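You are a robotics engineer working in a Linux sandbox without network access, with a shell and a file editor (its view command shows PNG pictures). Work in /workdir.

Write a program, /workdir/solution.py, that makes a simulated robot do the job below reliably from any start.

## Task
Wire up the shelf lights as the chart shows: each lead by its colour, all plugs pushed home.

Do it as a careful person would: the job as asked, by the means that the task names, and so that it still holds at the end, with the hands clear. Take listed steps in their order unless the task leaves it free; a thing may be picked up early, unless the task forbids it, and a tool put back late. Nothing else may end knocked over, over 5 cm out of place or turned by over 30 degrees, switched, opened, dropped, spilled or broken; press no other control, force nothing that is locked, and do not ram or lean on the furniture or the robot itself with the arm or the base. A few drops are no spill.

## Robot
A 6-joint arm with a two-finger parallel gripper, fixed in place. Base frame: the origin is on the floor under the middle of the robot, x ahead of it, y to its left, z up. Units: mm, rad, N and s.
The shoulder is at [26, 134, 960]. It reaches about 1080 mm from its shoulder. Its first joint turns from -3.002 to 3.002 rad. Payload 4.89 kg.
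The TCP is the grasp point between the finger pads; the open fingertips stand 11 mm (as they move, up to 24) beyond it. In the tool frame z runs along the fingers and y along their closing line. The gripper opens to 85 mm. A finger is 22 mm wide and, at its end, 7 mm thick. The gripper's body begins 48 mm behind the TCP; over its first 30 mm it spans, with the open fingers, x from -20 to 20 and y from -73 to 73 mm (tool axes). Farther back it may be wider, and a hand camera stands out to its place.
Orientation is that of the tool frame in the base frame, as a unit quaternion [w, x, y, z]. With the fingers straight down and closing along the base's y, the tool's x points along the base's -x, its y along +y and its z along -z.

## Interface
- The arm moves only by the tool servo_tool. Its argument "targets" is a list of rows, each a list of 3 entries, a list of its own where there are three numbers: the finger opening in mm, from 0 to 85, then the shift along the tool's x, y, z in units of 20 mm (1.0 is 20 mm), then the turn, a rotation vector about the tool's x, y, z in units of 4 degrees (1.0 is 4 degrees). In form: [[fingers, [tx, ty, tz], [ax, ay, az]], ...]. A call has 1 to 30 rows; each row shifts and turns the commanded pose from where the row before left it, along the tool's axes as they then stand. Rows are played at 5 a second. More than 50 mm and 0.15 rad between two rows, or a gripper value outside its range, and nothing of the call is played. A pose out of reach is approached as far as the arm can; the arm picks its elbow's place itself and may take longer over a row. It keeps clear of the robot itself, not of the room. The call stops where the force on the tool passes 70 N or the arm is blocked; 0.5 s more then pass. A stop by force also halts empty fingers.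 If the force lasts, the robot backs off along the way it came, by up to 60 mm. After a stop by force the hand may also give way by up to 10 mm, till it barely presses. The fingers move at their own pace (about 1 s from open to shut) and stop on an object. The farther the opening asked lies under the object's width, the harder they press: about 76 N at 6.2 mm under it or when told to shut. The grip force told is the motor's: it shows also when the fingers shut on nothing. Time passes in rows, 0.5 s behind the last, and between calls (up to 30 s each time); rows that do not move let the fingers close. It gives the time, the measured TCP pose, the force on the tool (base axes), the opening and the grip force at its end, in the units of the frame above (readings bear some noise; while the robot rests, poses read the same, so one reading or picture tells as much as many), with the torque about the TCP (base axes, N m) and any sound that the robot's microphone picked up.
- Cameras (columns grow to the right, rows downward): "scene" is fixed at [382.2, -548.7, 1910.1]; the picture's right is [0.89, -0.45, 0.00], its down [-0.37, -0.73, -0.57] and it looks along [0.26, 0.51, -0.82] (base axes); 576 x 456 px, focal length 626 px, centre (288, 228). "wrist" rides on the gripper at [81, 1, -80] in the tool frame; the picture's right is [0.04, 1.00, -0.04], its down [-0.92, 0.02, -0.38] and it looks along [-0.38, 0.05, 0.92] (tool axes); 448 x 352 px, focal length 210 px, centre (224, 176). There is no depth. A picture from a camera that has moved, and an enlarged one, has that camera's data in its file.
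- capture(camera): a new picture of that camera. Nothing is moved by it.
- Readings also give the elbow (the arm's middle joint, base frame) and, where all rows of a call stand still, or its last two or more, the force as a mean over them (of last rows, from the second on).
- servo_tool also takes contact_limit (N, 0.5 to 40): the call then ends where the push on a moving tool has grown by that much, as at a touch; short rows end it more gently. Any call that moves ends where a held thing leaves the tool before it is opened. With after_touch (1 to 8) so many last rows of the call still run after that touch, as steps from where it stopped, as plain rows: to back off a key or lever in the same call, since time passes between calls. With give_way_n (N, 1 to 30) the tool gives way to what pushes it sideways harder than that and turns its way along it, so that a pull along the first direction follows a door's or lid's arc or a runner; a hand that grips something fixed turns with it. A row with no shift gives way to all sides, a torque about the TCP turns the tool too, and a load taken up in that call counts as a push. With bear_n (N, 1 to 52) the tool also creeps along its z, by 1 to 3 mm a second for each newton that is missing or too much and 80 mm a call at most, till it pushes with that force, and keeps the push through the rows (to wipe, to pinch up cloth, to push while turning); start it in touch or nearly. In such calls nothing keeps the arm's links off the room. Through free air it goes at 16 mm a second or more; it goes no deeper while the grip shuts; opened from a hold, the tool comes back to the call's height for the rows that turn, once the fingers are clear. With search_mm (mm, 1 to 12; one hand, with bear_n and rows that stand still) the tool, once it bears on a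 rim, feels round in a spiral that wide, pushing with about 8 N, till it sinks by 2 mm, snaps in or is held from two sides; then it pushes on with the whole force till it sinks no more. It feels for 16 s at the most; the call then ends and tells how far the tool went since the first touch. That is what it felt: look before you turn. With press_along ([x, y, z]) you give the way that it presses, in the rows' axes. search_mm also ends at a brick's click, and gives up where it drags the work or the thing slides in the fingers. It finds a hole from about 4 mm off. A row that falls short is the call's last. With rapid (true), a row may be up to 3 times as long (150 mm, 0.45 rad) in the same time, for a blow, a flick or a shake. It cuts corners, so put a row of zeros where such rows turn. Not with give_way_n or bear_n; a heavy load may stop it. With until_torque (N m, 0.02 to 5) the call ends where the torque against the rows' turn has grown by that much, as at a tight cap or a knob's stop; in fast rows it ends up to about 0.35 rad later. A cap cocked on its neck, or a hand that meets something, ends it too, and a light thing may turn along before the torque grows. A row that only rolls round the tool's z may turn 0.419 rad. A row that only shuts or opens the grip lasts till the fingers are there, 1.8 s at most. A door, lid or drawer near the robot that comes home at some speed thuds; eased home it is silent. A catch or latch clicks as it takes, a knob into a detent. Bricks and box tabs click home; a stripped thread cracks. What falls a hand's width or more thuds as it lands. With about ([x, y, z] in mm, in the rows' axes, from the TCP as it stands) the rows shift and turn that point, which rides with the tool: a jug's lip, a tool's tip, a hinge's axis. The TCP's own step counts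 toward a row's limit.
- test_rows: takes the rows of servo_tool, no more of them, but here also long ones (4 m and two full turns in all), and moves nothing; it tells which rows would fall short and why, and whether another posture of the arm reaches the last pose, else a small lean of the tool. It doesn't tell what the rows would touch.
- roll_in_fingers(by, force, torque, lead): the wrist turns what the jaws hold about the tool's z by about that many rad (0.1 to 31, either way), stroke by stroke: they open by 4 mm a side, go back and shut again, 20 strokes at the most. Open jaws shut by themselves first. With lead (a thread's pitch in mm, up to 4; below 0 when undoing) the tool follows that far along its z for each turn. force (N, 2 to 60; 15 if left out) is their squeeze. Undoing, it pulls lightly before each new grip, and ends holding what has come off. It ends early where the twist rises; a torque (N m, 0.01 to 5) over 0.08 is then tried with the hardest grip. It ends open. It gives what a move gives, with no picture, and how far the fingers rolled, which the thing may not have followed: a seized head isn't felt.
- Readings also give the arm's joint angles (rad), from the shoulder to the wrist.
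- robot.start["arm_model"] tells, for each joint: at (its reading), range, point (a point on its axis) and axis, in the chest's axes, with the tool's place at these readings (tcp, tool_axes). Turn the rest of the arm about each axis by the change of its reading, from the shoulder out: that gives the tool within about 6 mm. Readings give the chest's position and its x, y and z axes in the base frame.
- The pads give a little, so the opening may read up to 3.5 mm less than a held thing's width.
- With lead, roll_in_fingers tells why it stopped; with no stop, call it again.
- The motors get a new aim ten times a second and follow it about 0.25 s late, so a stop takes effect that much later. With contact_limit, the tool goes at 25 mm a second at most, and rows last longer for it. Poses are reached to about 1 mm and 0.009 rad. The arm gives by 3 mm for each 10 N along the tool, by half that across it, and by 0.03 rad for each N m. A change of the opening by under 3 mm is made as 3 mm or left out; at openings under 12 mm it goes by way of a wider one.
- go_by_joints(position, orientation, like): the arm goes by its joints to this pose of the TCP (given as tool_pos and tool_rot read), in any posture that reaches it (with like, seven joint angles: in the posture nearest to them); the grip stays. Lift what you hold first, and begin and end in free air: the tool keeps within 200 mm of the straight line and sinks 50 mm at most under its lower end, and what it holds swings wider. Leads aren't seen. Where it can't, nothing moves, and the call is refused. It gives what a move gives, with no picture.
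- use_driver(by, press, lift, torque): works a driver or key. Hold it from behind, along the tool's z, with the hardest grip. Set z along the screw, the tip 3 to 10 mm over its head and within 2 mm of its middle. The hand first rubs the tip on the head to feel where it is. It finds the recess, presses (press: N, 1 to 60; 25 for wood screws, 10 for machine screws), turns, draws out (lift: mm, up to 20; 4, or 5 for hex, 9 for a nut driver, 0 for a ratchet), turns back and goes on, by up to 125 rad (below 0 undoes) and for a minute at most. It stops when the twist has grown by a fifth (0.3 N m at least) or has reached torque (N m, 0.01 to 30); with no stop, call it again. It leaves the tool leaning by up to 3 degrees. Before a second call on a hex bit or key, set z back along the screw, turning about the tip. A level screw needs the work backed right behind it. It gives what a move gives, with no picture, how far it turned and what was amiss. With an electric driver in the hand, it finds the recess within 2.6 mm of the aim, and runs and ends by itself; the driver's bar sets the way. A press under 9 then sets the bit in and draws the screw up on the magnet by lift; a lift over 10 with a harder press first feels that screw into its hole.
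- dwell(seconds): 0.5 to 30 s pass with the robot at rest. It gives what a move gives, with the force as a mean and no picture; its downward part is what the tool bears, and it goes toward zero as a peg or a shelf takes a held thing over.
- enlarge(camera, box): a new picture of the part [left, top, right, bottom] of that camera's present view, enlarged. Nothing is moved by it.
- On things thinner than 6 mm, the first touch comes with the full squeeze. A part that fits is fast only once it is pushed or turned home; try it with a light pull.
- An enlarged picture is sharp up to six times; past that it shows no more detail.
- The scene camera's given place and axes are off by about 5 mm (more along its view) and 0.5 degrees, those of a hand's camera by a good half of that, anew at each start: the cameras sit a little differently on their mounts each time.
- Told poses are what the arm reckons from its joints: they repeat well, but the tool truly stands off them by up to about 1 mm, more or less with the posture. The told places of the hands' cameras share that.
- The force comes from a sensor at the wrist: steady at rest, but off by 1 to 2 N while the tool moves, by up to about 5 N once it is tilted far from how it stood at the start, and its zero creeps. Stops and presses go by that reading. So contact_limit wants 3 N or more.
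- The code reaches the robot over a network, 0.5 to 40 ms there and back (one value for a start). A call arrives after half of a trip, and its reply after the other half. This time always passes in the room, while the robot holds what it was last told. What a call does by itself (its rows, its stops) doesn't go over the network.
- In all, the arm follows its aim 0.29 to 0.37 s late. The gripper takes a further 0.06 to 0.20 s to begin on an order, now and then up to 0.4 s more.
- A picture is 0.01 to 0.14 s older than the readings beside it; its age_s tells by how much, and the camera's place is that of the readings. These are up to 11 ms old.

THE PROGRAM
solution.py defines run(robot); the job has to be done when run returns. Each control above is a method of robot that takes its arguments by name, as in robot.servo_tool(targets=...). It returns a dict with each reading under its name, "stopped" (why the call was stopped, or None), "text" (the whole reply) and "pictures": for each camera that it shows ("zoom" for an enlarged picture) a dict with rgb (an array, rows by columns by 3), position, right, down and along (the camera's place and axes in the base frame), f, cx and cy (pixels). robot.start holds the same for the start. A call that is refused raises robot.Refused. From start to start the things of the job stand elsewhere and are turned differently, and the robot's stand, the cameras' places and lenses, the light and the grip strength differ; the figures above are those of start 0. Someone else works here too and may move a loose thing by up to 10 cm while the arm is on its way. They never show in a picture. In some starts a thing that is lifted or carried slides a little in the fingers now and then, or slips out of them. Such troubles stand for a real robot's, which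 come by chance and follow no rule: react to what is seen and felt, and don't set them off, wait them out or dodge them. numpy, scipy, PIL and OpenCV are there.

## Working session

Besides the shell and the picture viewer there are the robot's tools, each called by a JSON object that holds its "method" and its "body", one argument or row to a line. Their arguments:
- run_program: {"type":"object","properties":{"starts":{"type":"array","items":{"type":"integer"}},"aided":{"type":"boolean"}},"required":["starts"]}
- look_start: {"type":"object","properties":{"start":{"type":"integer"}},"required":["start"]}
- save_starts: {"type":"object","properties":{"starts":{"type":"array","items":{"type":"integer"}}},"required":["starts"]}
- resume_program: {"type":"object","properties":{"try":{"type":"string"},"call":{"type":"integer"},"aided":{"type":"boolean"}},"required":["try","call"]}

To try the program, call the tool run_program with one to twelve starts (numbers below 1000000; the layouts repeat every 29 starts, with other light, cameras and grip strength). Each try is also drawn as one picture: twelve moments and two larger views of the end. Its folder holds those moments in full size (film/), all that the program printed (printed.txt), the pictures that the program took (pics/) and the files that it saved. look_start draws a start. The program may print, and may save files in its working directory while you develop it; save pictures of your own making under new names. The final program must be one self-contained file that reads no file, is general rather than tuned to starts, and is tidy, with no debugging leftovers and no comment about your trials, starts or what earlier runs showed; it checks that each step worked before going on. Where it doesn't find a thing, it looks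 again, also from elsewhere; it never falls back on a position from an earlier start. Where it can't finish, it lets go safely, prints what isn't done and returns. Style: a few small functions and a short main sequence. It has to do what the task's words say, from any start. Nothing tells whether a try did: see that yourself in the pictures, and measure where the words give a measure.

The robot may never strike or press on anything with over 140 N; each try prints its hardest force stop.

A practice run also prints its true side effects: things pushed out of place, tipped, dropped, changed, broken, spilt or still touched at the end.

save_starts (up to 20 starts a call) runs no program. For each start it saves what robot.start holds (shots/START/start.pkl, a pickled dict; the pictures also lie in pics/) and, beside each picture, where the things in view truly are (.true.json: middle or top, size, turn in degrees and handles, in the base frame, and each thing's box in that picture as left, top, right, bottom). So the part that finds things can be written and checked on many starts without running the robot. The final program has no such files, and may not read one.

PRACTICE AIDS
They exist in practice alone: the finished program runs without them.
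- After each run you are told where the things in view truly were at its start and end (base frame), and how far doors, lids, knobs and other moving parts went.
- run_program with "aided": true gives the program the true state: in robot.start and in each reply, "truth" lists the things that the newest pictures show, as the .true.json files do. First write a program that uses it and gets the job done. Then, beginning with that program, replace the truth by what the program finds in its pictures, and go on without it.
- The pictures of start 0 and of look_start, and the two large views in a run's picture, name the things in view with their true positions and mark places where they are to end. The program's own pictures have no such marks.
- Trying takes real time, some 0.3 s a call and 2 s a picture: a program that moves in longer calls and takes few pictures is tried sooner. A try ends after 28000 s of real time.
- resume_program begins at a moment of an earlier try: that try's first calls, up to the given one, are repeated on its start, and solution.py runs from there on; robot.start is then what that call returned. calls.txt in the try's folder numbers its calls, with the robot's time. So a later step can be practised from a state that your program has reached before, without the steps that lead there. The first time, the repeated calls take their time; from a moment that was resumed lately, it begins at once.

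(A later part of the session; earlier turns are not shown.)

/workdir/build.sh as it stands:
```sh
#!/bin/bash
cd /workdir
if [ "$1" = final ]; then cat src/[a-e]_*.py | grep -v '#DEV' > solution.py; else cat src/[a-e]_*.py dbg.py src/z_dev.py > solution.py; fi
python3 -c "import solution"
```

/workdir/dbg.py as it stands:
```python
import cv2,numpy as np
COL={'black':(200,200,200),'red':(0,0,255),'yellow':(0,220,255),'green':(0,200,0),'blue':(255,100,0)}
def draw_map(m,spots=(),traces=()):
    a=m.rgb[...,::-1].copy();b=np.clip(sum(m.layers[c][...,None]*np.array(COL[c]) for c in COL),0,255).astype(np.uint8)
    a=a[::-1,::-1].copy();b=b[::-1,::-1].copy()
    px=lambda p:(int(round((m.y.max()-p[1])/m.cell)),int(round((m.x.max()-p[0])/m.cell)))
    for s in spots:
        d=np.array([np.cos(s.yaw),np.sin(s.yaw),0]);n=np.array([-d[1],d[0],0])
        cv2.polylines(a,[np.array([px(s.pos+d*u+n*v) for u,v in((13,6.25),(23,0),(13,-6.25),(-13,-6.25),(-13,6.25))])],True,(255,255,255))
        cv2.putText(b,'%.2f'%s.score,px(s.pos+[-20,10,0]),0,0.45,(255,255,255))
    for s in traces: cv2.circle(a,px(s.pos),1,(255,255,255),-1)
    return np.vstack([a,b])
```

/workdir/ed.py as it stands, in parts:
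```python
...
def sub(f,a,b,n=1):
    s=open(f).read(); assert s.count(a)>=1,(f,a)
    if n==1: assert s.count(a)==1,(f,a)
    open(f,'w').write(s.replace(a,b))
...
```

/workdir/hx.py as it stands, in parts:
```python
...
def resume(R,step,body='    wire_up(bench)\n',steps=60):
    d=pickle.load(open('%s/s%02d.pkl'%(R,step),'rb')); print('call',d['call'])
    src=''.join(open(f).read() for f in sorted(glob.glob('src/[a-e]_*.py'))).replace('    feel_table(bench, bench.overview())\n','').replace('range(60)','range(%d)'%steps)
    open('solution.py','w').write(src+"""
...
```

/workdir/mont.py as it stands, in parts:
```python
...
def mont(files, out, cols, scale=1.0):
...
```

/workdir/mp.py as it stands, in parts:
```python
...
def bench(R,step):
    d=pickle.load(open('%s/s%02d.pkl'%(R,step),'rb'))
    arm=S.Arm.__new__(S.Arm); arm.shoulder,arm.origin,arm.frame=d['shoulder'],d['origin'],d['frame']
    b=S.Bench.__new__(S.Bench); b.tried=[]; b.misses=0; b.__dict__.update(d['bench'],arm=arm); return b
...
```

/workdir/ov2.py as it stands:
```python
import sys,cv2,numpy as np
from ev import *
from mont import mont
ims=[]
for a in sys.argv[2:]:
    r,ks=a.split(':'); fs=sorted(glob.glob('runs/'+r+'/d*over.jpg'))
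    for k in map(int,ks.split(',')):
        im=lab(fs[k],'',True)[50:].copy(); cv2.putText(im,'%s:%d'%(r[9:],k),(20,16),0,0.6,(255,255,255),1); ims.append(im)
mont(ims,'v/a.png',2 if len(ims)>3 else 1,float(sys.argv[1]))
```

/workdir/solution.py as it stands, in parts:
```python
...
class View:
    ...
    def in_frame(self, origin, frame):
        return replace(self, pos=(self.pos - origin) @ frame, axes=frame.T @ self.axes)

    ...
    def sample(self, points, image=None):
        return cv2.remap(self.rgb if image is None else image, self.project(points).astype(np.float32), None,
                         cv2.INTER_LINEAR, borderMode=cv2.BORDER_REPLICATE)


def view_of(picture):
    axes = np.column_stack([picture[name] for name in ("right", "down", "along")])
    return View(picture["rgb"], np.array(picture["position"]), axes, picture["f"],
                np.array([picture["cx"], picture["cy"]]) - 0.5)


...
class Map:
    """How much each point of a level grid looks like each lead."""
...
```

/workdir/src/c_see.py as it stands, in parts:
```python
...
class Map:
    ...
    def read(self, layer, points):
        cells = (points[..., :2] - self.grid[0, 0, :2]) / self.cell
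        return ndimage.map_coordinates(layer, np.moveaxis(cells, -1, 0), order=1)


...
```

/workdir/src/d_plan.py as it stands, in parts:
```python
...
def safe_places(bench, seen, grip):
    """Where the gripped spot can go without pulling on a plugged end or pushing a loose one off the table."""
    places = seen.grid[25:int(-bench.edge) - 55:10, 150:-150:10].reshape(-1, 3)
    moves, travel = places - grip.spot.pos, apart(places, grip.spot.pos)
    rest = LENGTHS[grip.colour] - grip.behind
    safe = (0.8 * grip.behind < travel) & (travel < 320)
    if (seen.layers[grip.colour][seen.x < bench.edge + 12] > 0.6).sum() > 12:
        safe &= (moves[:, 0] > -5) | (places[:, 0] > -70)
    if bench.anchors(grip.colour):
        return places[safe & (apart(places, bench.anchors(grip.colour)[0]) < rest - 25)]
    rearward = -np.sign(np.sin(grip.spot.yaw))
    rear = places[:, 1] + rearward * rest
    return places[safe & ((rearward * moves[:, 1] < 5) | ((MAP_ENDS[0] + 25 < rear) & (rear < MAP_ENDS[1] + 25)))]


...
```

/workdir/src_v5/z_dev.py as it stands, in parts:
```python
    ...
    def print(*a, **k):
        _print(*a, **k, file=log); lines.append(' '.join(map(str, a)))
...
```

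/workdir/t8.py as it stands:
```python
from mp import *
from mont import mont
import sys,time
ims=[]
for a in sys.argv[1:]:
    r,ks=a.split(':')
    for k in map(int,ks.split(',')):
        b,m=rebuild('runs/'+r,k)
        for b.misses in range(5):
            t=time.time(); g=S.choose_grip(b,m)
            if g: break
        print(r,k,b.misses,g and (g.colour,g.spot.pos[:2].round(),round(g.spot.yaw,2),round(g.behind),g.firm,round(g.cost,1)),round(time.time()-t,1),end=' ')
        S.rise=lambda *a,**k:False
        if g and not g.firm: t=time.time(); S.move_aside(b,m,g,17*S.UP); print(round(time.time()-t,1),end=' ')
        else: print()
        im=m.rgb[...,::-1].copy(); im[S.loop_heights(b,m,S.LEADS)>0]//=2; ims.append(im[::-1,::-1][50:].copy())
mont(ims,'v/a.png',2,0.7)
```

```bash
cd /workdir && cat src/c_see.py; ls shots | head -50; ls shots/0 shots/0/pics; python3 -c "
import json
d=json.load(open('shots/0/pics/000_scene.true.json'))
for t in (d if isinstance(d,list) else d.get('things',d)): print(str(t)[:200])
"
```

```text
# From here on, places are in the bench frame: its origin is on the table under the socket of lamp 3,
# x points into the sockets and y runs to the left along the rail.
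RAIL_ENDS, MAP_ENDS = (-45, 762), (-250, 915)
BOX_HEIGHT, SOCKET_HEIGHT = 58.0, 35.0
PLUG_RADIUS, BODY_HALF, PIN_LENGTH, CABLE = 6.25, 13.0, 9.5, 4.3
# The chart: each colour's two sockets in the order of plugging, and the lead's length from plug to plug.
LEADS = {"black": (0, 1), "red": (2, 3), "blue": (9, 6), "green": (8, 5), "yellow": (7, 4)}
LENGTHS = {"black": 282, "red": 282, "blue": 442, "green": 402, "yellow": 362}
LOOP_DEPTH = 128.0


def patch(along, across, spacing=1.0):
    """Points that fill a rectangle and its mirror image across the x axis."""
    a, b = (np.linspace(*span, int((span[1] - span[0]) / spacing) + 1) for span in (along, across))
    return np.array([(x, side * y, 0) for x in a for y in b for side in (1, -1)])


def turned(points, yaw):
    return points @ Rotation.from_euler("z", yaw).as_matrix().T


def by_rail(points, margin):
    x, y = points[..., 0], points[..., 1]
    return (x > -margin) & (y > RAIL_ENDS[0] - margin) & (y < RAIL_ENDS[1] + margin)


def apart(points, other):
    """The distance as seen from above."""
    return np.linalg.norm(points[..., :2] - other[..., :2], axis=-1)


def ramp(value, zero, one):
    return np.clip((value - zero) / (one - zero), 0, 1)


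@dataclass
class Spot:
    """A plug's middle or a point of a cable, with the direction toward the lead's end."""
    pos: np.ndarray
    yaw: float
    score: float = 1.0


class Map:
    """How much each point of a level grid looks like each lead."""

    def __init__(self, low, high, z, cell):
        self.cell = cell
        self.grid = np.stack(np.broadcast_arrays(*np.mgrid[low[0]:high[0]:cell, low[1]:high[1]:cell], z), axis=-1)
        self.x, self.y = self.grid[..., 0], self.grid[..., 1]
        self.layers = {colour: np.zeros(self.x.shape, np.float32) for colour in LEADS}
        self.range = np.full(self.x.shape, np.inf)
        self.rgb = np.zeros(self.grid.shape, np.uint8) #DEV

    def add(self, view, usable):
        if usable.sum() < 100:
            return
        rgb = view.sample(self.grid)
        distance = np.where(usable, np.linalg.norm(self.grid - view.pos, axis=2), np.inf)
        nearer = distance < self.range
        self.range[nearer] = distance[nearer]
        self.rgb[nearer] = rgb[nearer] #DEV
        rgb[~usable] = np.median(rgb[usable], axis=0)
        for colour, layer in colour_layers(rgb, self.cell).items():
            self.layers[colour][nearer] = layer[nearer]
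        self.layers["black"][by_rail(self.grid, 12)] = 0  # the rail's shadow

    def read(self, layer, points):
        cells = (points[..., :2] - self.grid[0, 0, :2]) / self.cell
        return ndimage.map_coordinates(layer, np.moveaxis(cells, -1, 0), order=1)


def colour_layers(rgb, cell):
    """Tell the leads by their hue and by how they stand out from the table round them."""
    def tones(image):
        log = np.log(cv2.GaussianBlur(image.astype(np.float32), (0, 0), 0.7) + 8)
        return np.array([log[..., 0] - log[..., 1], log[..., 1] - log[..., 2], log.max(axis=2)])

    def disc(size):
        return cv2.getStructuringElement(cv2.MORPH_ELLIPSE, (int(size / cell) | 1,) * 2)

    red, yellow, light = own = tones(rgb)
    redder, yellower, lighter = own - tones(cv2.medianBlur(rgb, int(90 / cell) | 1))
    layers = {
        "red": ramp(redder, 0.12, 0.28) * ramp(red - yellow, 0, 0.15) * ramp(lighter + redder, -0.2, 0.1),
        "yellow": ramp(yellower, 0.12, 0.3) * ramp(yellow - red, 0, 0.15) * ramp(lighter + yellower, -0.05, 0.2)
        * ramp(red, -0.15, -0.07),
        "green": ramp(red, -0.08, -0.2) * ramp(redder, -0.12, -0.25) * ramp(yellow, -0.05, 0.05),
        "blue": ramp(red + yellow, -0.25, -0.45) * ramp(yellow, -0.05, -0.15),
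    }
    glare = ramp(light, 5.4, 5.5) * ramp(lighter - redder + 0.3 * yellower, 0.05, 0.13) \
        * ramp(red, -0.12, -0.06) * ramp(yellow, -0.03, 0.03)
    layers["yellow"] = np.maximum(layers["yellow"], glare * cv2.dilate(layers["yellow"], disc(17)))
    coloured = cv2.dilate(np.maximum.reduce(list(layers.values())), disc(5 * cell))
    greyer = np.clip(-redder - yellower, -0.4, 0.4) / np.clip(np.median(red + yellow), 0.25, 0.5)
    layers["black"] = ramp(np.minimum(-lighter, 0.7) + 0.75 * greyer, 0.6, 0.9) * (1 - coloured)
    return {colour: cv2.morphologyEx(layer, cv2.MORPH_CLOSE, disc(7)) for colour, layer in layers.items()}


# Parts of an outline with their weights: the colour is expected in some and not in the others.
PLUG_OUTLINE = [(patch((-12.5, 12.5), (0.75, 5.75), 1.25), 0.8), (patch((-21, -14), (0.5, 2.5)), 0.1),
                (patch((-34, -24), (0.5, 0.5)), 0.1), (patch((-12, 12), (7, 9), 2), -0.35),
                (patch((14, 18), (3.5, 6)), -0.15), (patch((-19, -15), (5, 6.5)), -0.1),
                (patch((16, 28), (0.5, 1.5)), -0.1)]
SEATED_OUTLINE = [(patch((-12.5, -1), (0.75, 5.75), 1.25), 0.7), (patch((-22.5, -14), (0.5, 2.5)), 0.3),
                  (patch((-12, -1), (7, 9), 2), -0.3), (patch((-20, -13.5), (5, 6.5)), -0.2),
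                  (patch((-30, -23.5), (3, 4)), -0.1)]
CABLE_OUTLINE = [(patch((-12, 12), (0.5, 1.5)), 1.0), (patch((-12, 12), (3, 5)), -0.7)]


def fit_outline(seen, colour, outline, pos, yaws, reach):
    """The best place for the outline within reach of pos, from coarse to fine."""
    points = np.concatenate([part for part, _ in outline])
    weights = np.concatenate([np.full(len(part), weight / len(part)) for part, weight in outline])
    for spread in (0.14, 0.05, 0.02, 0):
        places = pos + patch((-reach, reach), (0, reach), reach / 2)
        scores = np.array([seen.read(seen.layers[colour], places[:, None] + turned(points, yaw)) @ weights
                           for yaw in yaws])
        i, j = np.unravel_index(scores.argmax(), scores.shape)
        pos, yaws, reach = places[j], yaws[i] + np.linspace(-spread, spread, 5), reach / 2.5
    return Spot(pos, yaws[0], scores.max())


def find_plugs(seen, colour):
    """The plugs of this colour, the clearest first."""
    thick = cv2.GaussianBlur(seen.layers[colour], (0, 0), 5 / seen.cell)
    fits, plugs = [], []
    while thick.max() > 0.5 and len(fits) < 8:
        peak = seen.grid.reshape(-1, 3)[thick.argmax()]
        fits.append(fit_outline(seen, colour, PLUG_OUTLINE, peak, np.arange(24) * np.pi / 12, 6))
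        thick[np.hypot(seen.x - peak[0], seen.y - peak[1]) < 22] = 0
    for plug in sorted(fits, key=lambda fit: -fit.score):
        if plug.score > 0.62 and all(np.linalg.norm(plug.pos - other.pos) > 35 for other in plugs):
            plugs.append(plug)
    return plugs


def trace_cable(seen, colour, start):
    """Spots every 6 mm along the cable, backward from this one."""
    spots, reach, bends = [start], np.arange(2, 26, 2.0), np.linspace(-0.5, 0.5, 21)
    while len(spots) * 6 < LENGTHS[colour] - 48:
        last = spots[-1]
        ways = np.array([heading(last.yaw + bend) for bend in bends])
        scores = seen.read(seen.layers[colour], last.pos - reach[:, None, None] * ways).mean(axis=0)
        best = np.argmax(ndimage.gaussian_filter1d(scores, 1) - 0.3 * bends ** 2)
        if scores[best] < 0.15:
            break
        spots.append(Spot(last.pos - 6 * ways[best], last.yaw + bends[best], 1.5 * scores[best]))
    return spots
0
1
10
1000
11
116
12
13
14
145
15
16
17
18
19
2
20
21
22
23
24
25
26
27
28
29
3
4
5
58
6
7
8
87
9
shots/0:
pics
start.pkl

shots/0/pics:
000_scene.json
000_scene.png
000_scene.true.json
000_wrist.json
000_wrist.png
000_wrist.true.json
{'name': 'black lead', 'centre': [644.0, -44.0, 747.0], 'corners': [[660.0, 75.0, 750.0], [619.0, -161.0, 750.0], [619.0, -161.0, 750.0], [660.0, 75.0, 750.0]], 'top_z': 750.0, 'box': [273, 288, 308, 
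{'name': 'black plug', 'centre': [663.0, 95.0, 750.0], 'size': [12.0, 12.0, 46.0], 'yaw': 166.0, 'tilt': 90, 'foot_top_z': [744.0, 757.0], 'box': [266, 271, 275, 289]}
{'name': 'black plug', 'centre': [614.0, -181.0, 750.0], 'size': [12.0, 12.0, 46.0], 'yaw': -11.0, 'tilt': 90, 'foot_top_z': [744.0, 757.0], 'box': [306, 389, 315, 413]}
{'name': 'red lead', 'centre': [735.0, -2.0, 749.0], 'corners': [[781.0, 106.0, 751.0], [727.0, -117.0, 750.0], [727.0, -117.0, 750.0], [781.0, 106.0, 751.0]], 'top_z': 751.0, 'box': [313, 255, 344, 3
{'name': 'red plug', 'centre': [794.0, 123.0, 751.0], 'size': [12.0, 12.0, 46.0], 'yaw': -108.0, 'tilt': 88, 'foot_top_z': [744.0, 758.0], 'box': [314, 239, 322, 256]}
{'name': 'red plug', 'centre': [733.0, -137.0, 750.0], 'size': [12.0, 12.0, 46.0], 'yaw': -167.0, 'tilt': 90, 'foot_top_z': [744.0, 757.0], 'box': [344, 347, 362, 364]}
{'name': 'yellow lead', 'centre': [781.0, 397.0, 747.0], 'corners': [[780.0, 553.0, 750.0], [780.0, 553.0, 750.0], [760.0, 239.0, 750.0], [760.0, 239.0, 750.0]], 'top_z': 750.0, 'box': [235, 126, 281,
{'name': 'yellow plug', 'centre': [773.0, 572.0, 750.0], 'size': [12.0, 12.0, 46.0], 'yaw': -163.0, 'tilt': 90, 'foot_top_z': [744.0, 757.0], 'box': [222, 117, 236, 127]}
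{'name': 'yellow plug', 'centre': [759.0, 218.0, 750.0], 'size': [12.0, 12.0, 46.0], 'yaw': 133.0, 'tilt': 90, 'foot_top_z': [744.0, 756.0], 'box': [280, 214, 290, 230]}
{'name': 'green lead', 'centre': [707.0, 178.0, 747.0], 'corners': [[707.0, 346.0, 750.0], [707.0, 346.0, 750.0], [775.0, 19.0, 750.0], [775.0, 19.0, 750.0]], 'top_z': 750.0, 'box': [241, 192, 332, 28
{'name': 'green plug', 'centre': [711.0, 366.0, 750.0], 'size': [12.0, 12.0, 46.0], 'yaw': 163.0, 'tilt': 90, 'foot_top_z': [744.0, 757.0], 'box': [235, 178, 243, 192]}
{'name': 'green plug', 'centre': [783.0, 0.0, 750.0], 'size': [12.0, 12.0, 46.0], 'yaw': 28.0, 'tilt': 90, 'foot_top_z': [744.0, 757.0], 'box': [332, 285, 350, 299]}
{'name': 'blue lead', 'centre': [694.0, 491.0, 747.0], 'corners': [[660.0, 687.0, 750.0], [660.0, 687.0, 750.0], [694.0, 303.0, 751.0], [705.0, 312.0, 751.0]], 'top_z': 751.0, 'box': [172, 108, 248, 2
{'name': 'blue plug', 'centre': [659.0, 708.0, 750.0], 'size': [12.0, 12.0, 46.0], 'yaw': 7.0, 'tilt': 90, 'foot_top_z': [744.0, 757.0], 'box': [165, 98, 173, 109]}
{'name': 'blue plug', 'centre': [677.0, 290.0, 751.0], 'size': [12.0, 12.0, 46.0], 'yaw': 135.0, 'tilt': 89, 'foot_top_z': [743.0, 758.0], 'box': [234, 205, 245, 220]}
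```

View /workdir/start0/pics/000_scene.png

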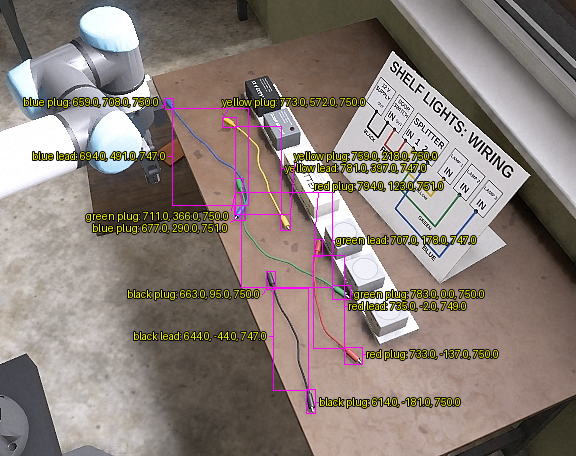

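```bash
cd /workdir && cat mp.py mont.py; ls runs | tail -30; ls runs/033_start2003 | head -30
```

```text
import cv2,numpy as np,glob,pickle,solution as S
def from_jpg(f):
    im=cv2.imread(f); im=im[:im.shape[0]//2][::-1,::-1,::-1].copy()
    m=S.Map((70-im.shape[0],-300),(70,-300+im.shape[1]),5,1.0); m.rgb=im.copy()
    ok=cv2.erode((cv2.morphologyEx(im.max(2),cv2.MORPH_CLOSE,np.ones((17,17)))>15).astype(np.uint8),np.ones((3,3)))>0
    im[~ok]=np.median(im[ok],axis=0); m.range[ok]=1
    for c,l in S.colour_layers(im,1.0).items():
        m.uppermost[c]=(l>0.5)&ok; m.layers[c]=cv2.morphologyEx(l,cv2.MORPH_CLOSE,S.disc(7))*ok
    m.layers['black'][S.by_rail(m.grid,12)]=0
    return m
def bench(R,step):
    d=pickle.load(open('%s/s%02d.pkl'%(R,step),'rb'))
    arm=S.Arm.__new__(S.Arm); arm.shoulder,arm.origin,arm.frame=d['shoulder'],d['origin'],d['frame']
    b=S.Bench.__new__(S.Bench); b.tried=[]; b.misses=0; b.__dict__.update(d['bench'],arm=arm); return b
def over(R,step):
    f=sorted(glob.glob(R+'/d*over.jpg'))[step]; m=from_jpg(f)
    for z in glob.glob(R+'/m'+f.split('/')[-1][1:4]+'.npz'):
        z=np.load(z); m.range=np.where(z['shown'],1,np.inf)
        for i,c in enumerate(S.LEADS): m.layers[c]=z['layers'][i].astype(np.float32)/100; m.uppermost[c]=z['upper'][i]
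    return m
import json
def rebuild(R,step,n=4):
    d=pickle.load(open('%s/s%02d.pkl'%(R,step),'rb')); b=bench(R,step)
    cam=S.Camera.__new__(S.Camera); cam.arm,cam.error,cam.mount,cam.size=b.arm,d['error'],S.View(**d['mount']),np.array([448,352]); b.camera=cam
    ps=sorted(glob.glob(R+'/pics/*zoom.png'),key=lambda f:int(f.split('/')[-1].split('_')[0]))
    calls=[int(l.split()[0]) for l in open(R+'/calls.txt') if 'enlarge' in l]
    m=S.Map((b.edge,-250),(70,915),5,1.0)
    for p in [p for p,c in zip(ps,calls) if c>d['call']][:n]:
        j=json.load(open(p[:-3]+'json')); j['rgb']=cv2.imread(p)[...,::-1].copy()
        v=S.view_of(j); b.arm.axes=b.arm.frame.T@v.axes@cam.mount.axes.T
        b.paint(m,v.corrected(cam.error).in_frame(b.arm.origin,b.arm.frame))
    return b,m
def views(R):
    d=pickle.load(open('%s/s00.pkl'%R,'rb')); b=bench(R,0)
    cam=S.Camera.__new__(S.Camera); cam.arm,cam.error,cam.mount,cam.size=b.arm,d['error'],S.View(**d['mount']),np.array([448,352]); b.camera=cam
    ps=sorted(glob.glob(R+'/pics/*zoom.png'),key=lambda f:int(f.split('/')[-1].split('_')[0]))
    calls=[int(l.split()[0]) for l in open(R+'/calls.txt') if 'enlarge' in l]
    starts=[pickle.load(open(f,'rb'))['call'] for f in sorted(glob.glob(R+'/s[0-9][0-9].pkl'))]
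    for p,c in zip(ps,calls):
        j=json.load(open(p[:-3]+'json'))
        if c>starts[0] and 2.2<j['f']/cam.mount.f<2.6:
            j['rgb']=cv2.imread(p)[...,::-1].copy(); v=S.view_of(j); b.arm.axes=b.arm.frame.T@v.axes@cam.mount.axes.T
            yield b,int(np.searchsorted(starts,c))-1,v.corrected(cam.error).in_frame(b.arm.origin,b.arm.frame)
import sys, cv2, numpy as np
def mont(files, out, cols, scale=1.0):
    ims=[cv2.imread(f) if isinstance(f,str) else f for f in files]
    ims=[cv2.resize(i,None,fx=scale,fy=scale,interpolation=cv2.INTER_CUBIC if scale>1 else cv2.INTER_AREA) for i in ims]
    h=max(i.shape[0] for i in ims); w=max(i.shape[1] for i in ims)
    rows=(len(ims)+cols-1)//cols
    M=np.zeros((rows*h,cols*w,3),np.uint8)
    for k,i in enumerate(ims):
        M[(k//cols)*h:(k//cols)*h+i.shape[0],(k%cols)*w:(k%cols)*w+i.shape[1]]=i
    cv2.imwrite(out,M)
if __name__=='__main__':
    mont(sys.argv[4:],sys.argv[1],int(sys.argv[2]),float(sys.argv[3]))
029_start19
029_start20
029_start6
029_start9
030_start15
031_start18
032_start0
032_start14
032_start15
032_start18
032_start21
032_start22
032_start23
032_start24
032_start25
032_start26
032_start27
032_start28
033_start2001
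033_start2003
033_start2005
033_start2006
033_start2008
033_start2027
033_start50002
033_start50009
033_start50015
033_start777013
033_start777018
033_start777024
calls.txt
d001_over.jpg
d002_close.jpg
d003_taken.pkl
d003_taken.png
d004_over.jpg
d005_close.jpg
d006_taken.pkl
d006_taken.png
d007_over.jpg
d008_close.jpg
d009_taken.pkl
d009_taken.png
d010_over.jpg
d011_close.jpg
d012_taken.pkl
d012_taken.png
d013_over.jpg
d014_close.jpg
d015_taken.pkl
d015_taken.png
d016_over.jpg
d017_close.jpg
d018_taken.pkl
d018_taken.png
d019_over.jpg
d020_over.jpg
d021_over.jpg
d022_close.jpg
d023_taken.pkl
```

```bash
cd /workdir && cp solution.py harness_2003.py && ./build.sh && cat > te.py <<'E'
from mp import *
from mont import mont
ims=[]
for R in sorted(glob.glob('runs/03[23]_*'))[::2]:
    b=bench(R,0)
    p=sorted(glob.glob(R+'/pics/*scene.png'))
    if not p: print('none',R); continue
    j=json.load(open(p[0][:-3]+'json')); j['rgb']=cv2.imread(p[0])
    v=S.view_of(j).in_frame(b.arm.origin,b.arm.frame)
    m=S.Map((-320,-400),(420,1100),0,3.0)
    im=v.sample(m.grid).copy()
    for y in (-250,880,915,940):
        im[::2,int((y+400)/3)]=(0,255,255)
    im[int((b.edge+320)/3),::2]=(0,255,0)
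    ims.append(im[::-1,::-1].copy())
mont(ims,'v/a.png',3,1)
E
python3 te.py
```

```text
(no output)
```

View /workdir/v/a.png

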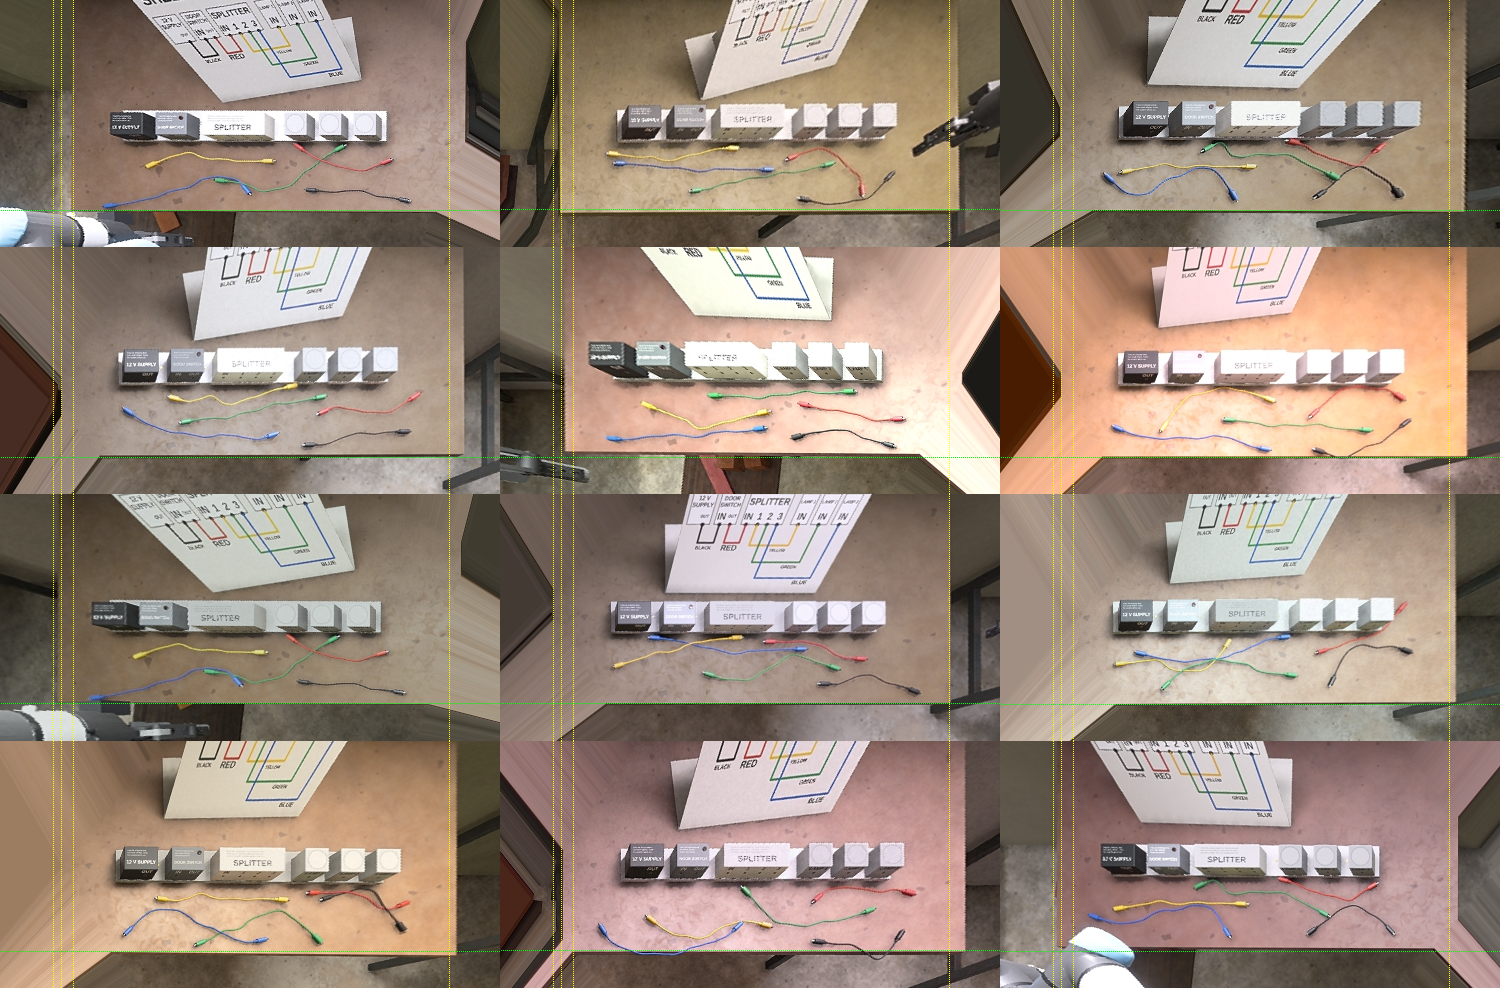

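```bash
cd /workdir && cat ed.py | head -30; python3 - <<'E'
from ed import *
import re,glob
for f in glob.glob('src/*.py'):
    s=open(f).read().replace('MAP_ENDS','TABLE_ENDS'); open(f,'w').write(s)
sub(C,'(-45, 762), (-250, 915)','(-45, 762), (-255, 885)')
sub(D,'return pos[0] < self.edge + margin or pos[1] < TABLE_ENDS[0] + margin','return pos[0] < self.edge + margin or not TABLE_ENDS[0] + margin < pos[1] < TABLE_ENDS[1] - margin')
sub(D,'((TABLE_ENDS[0] + 25 < rear) & (rear < TABLE_ENDS[1] + 25))','((TABLE_ENDS[0] + 30 < rear) & (rear < TABLE_ENDS[1]))')
sub(D,'150:-150:10','155:-120:10')
E
sed -i 's/S.Map((b.edge,-250),(70,915),5,1.0)/S.Map((b.edge,S.TABLE_ENDS[0]),(70,S.TABLE_ENDS[1]),5,1.0)/' mp.py
./build.sh && python3 t8.py 029_start15:0 033_start2005:0,1,2 033_start2003:0,1,2,3,4 032_start15:0,1
```

```text
import re
def sub(f,a,b,n=1):
    s=open(f).read(); assert s.count(a)>=1,(f,a)
    if n==1: assert s.count(a)==1,(f,a)
    open(f,'w').write(s.replace(a,b))
def func(f,name,new):
    s=open(f).read()
    i=s.index('\ndef %s('%name)+1
    m=re.search(r'\n\n\n',s[i:]); j=i+m.start()+1 if m else len(s)
    open(f,'w').write(s[:i]+new.lstrip('\n')+s[j:] if new else s[:i]+s[j+2:])
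A,B,C,D,E=['src/'+n+'.py' for n in ('a_base','b_survey','c_see','d_plan','e_act')]
029_start15 0 0 ('yellow', array([-50., 556.]), 5.03, 156, False, -2.0) 1.4    aside [-164.  670.   16.] -0.78 
0.2 033_start2005 0 0 ('red', array([-47.,  98.]), 1.07, 180, False, -2.0) 1.4    aside [-144. -100.   16.] 1.12 
0.1 033_start2005 1 0 ('yellow', array([-50., 549.]), 5.1, 180, False, -2.0) 1.4    aside [-174.  700.   16.] -0.88 
0.1 033_start2005 2 0 ('yellow', array([-154.,  710.]), 2.02, 204, False, -2.0) 1.2    aside [-134.  540.   16.] 1.69 hangs
0.1 033_start2003 0 0 ('black', array([-53.,  42.]), 1.47, 108, False, 1.0) 1.2    aside [-123.  -50.   16.] 0.92 
0.1 033_start2003 1 0 ('black', array([-107., -241.]), 4.64, 42, False, 1.0) 1.1    aside [ -93. -100.   16.] -1.67 hangs
0.0 033_start2003 2 0 ('black', array([-104., -252.]), 4.54, 54, False, 1.0) 1.0    aside [ -83. -100.   16.] -1.71 hangs
0.0 033_start2003 3 0 ('black', array([-104., -252.]), 4.59, 48, False, 1.0) 1.0    aside [ -83. -100.   16.] -1.7 hangs
0.0 033_start2003 4 0 ('black', array([ -91., -253.]), 4.74, 46, False, 1.0) 1.1    aside [ -93. -100.   16.] -1.56 hangs
0.0 032_start15 0 0 ('yellow', array([-48., 551.]), 5.01, 150, False, -2.0) 1.3    aside [-154.  670.   16.] -0.84 
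0.2 032_start15 1 0 ('black', array([-179.,  192.]), 1.38, 0, True, 0.1) 1.0 
```

View /workdir/v/a.png

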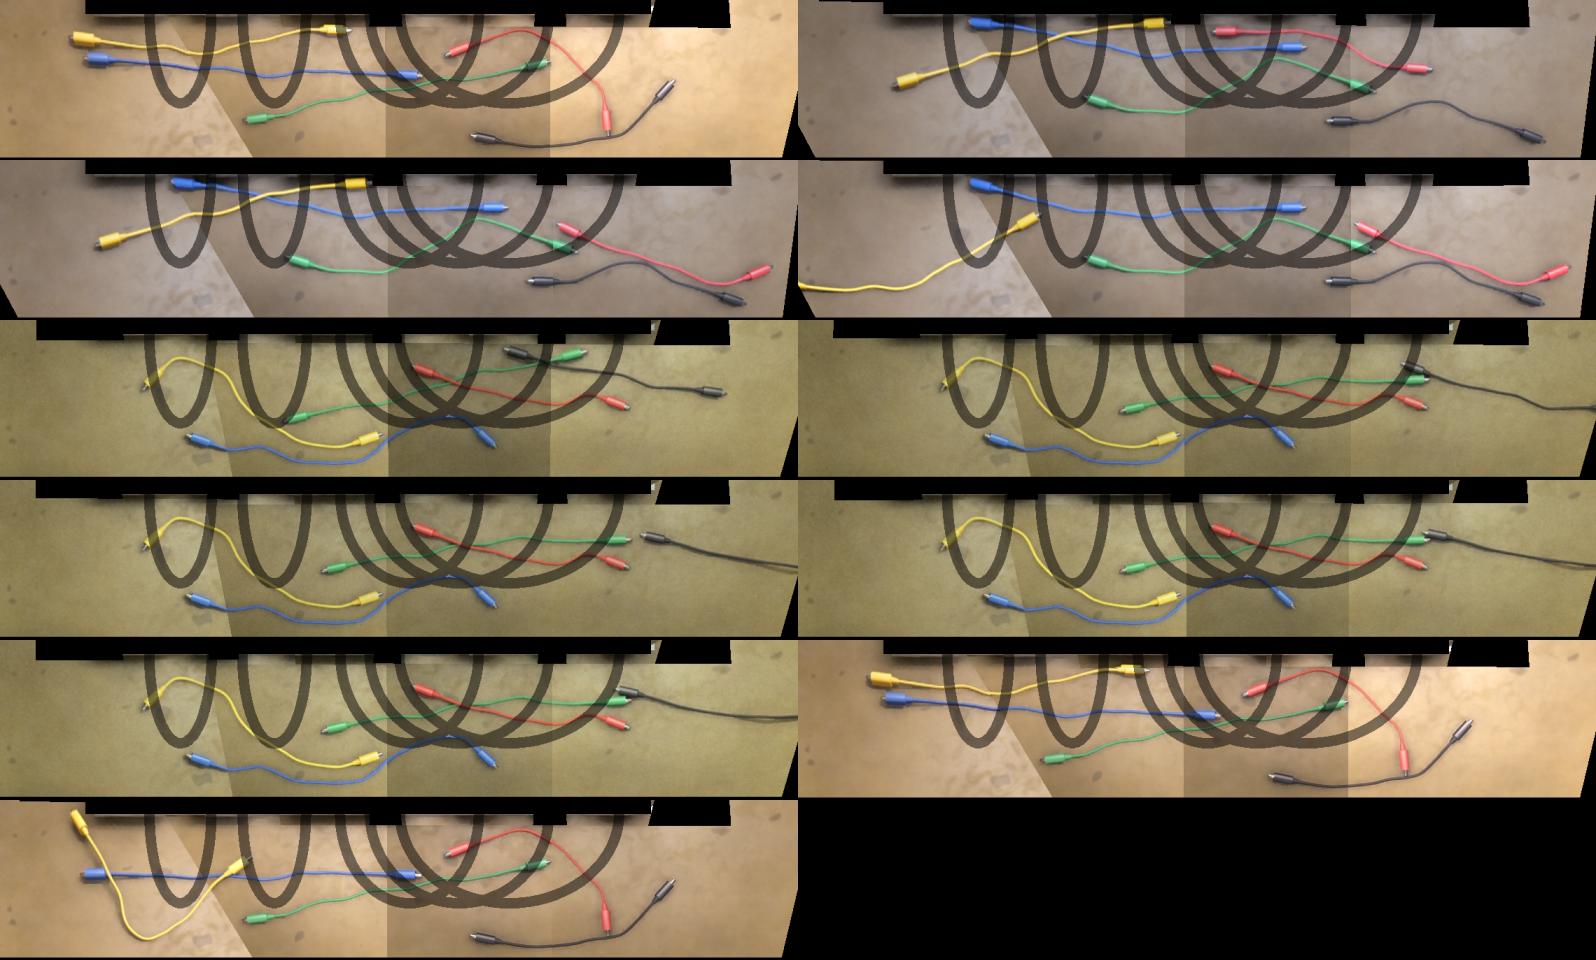

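```bash
cd /workdir && python3 -c "
import hx,pickle
for s in range(5): print(s,pickle.load(open('runs/033_start2003/s%02d.pkl'%s,'rb'))['call'])
"; python3 -c "
import hx,pickle
s=[s for s in range(6) if pickle.load(open('runs/033_start2003/s%02d.pkl'%s,'rb'))['call']==112][0]
hx.resume('runs/033_start2003',s,steps=4)"
```

```text
0 68
1 90
2 112
3 135
4 158
call 112
```

{"method": "resume_program", "body": {
  "try": "033_start2003",
  "call": 112
}}

```text
start 2003: the program ran to its end; ended at 398 s after 106 calls; force stops 0; side effects: none; picture: runs/034_start2003/film.png
truly, at the start (base frame, mm): black lead middle [708.0, 91.0, 743.0]; black plug middle [708.0, 231.0, 746.0], turned -109.0 degrees; black plug middle [716.0, -50.0, 745.0], turned 9.0 degrees; red lead middle [653.0, 215.0, 742.0]; red plug middle [654.0, 354.0, 746.0], turned 179.0 degrees; red plug middle [671.0, 80.0, 745.0], turned -7.0 degrees; yellow lead middle [552.0, 579.0, 742.0]; yellow plug middle [557.0, 729.0, 745.0], turned -123.0 degrees; yellow plug middle [542.0, 412.0, 745.0], turned -153.0 degrees; green lead middle [636.0, 336.0, 742.0]; green plug middle [549.0, 517.0, 745.0], turned 34.0 degrees; green plug middle [723.0, 155.0, 745.0], turned 51.0 degrees; blue lead middle [527.0, 439.0, 742.0]; blue plug middle [486.0, 645.0, 745.0], turned -6.0 degrees; blue plug middle [581.0, 248.0, 745.0], turned -28.0 degrees
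truly, at the end (base frame, mm): black lead middle [541.0, 654.0, 755.0]; black plug middle [607.0, 748.0, 774.0], turned 103.0 degrees; black plug middle [567.0, 526.0, 745.0], turned 26.0 degrees; red lead middle [651.0, 218.0, 743.0]; red plug middle [649.0, 357.0, 745.0], turned -171.0 degrees; red plug middle [669.0, 82.0, 745.0], turned -9.0 degrees; yellow lead middle [552.0, 579.0, 742.0]; yellow plug middle [557.0, 729.0, 745.0], turned -123.0 degrees; yellow plug middle [542.0, 412.0, 745.0], turned -153.0 degrees; green lead middle [650.0, 276.0, 742.0]; green plug middle [576.0, 463.0, 745.0], turned 38.0 degrees; green plug middle [707.0, 84.0, 745.0], turned 176.0 degrees; blue lead middle [527.0, 439.0, 742.0]; blue plug middle [486.0, 645.0, 745.0], turned -6.0 degrees; blue plug middle [581.0, 248.0, 745.0], turned -28.0 degrees
{0} {0} failed steps 0 aside 3
```

```bash
cd /workdir && cat runs/034_start2003/printed.txt | cut -c1-170; python3 ov2.py 0.7 034_start2003:0,1,2,3,4
```

```text
{0} {0} failed steps 0 aside 3
```

View /workdir/v/a.png

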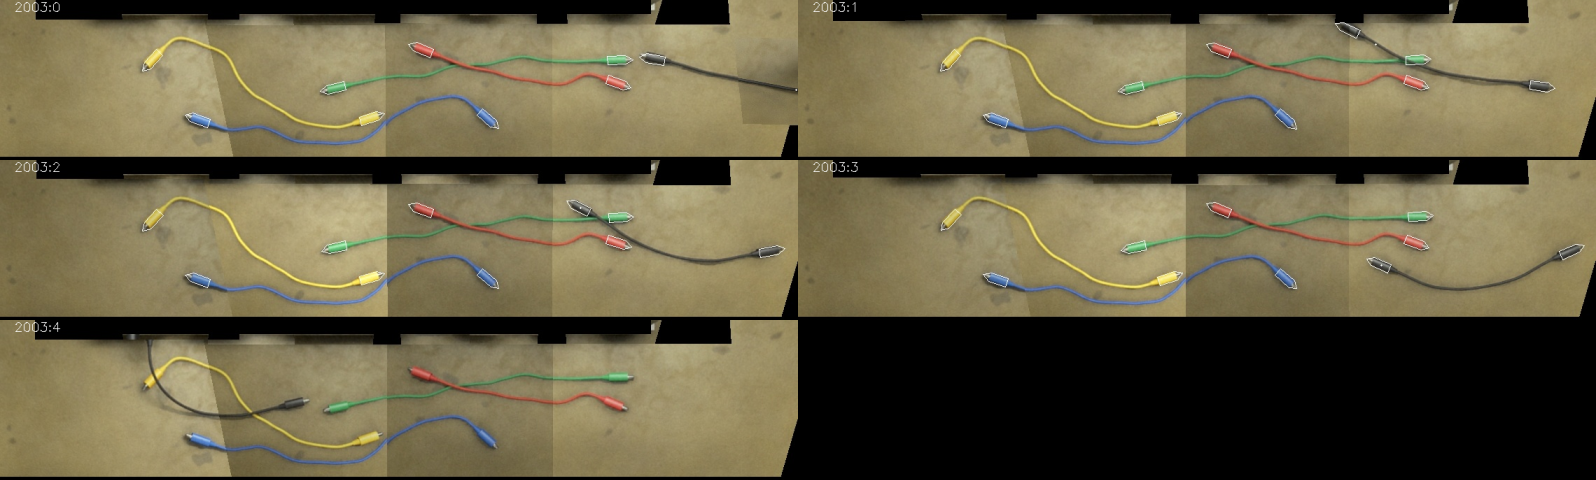

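```bash
cd /workdir && ./build.sh && rm -rf src_v6 && cp -r src src_v6
```

```text
(no output)
```

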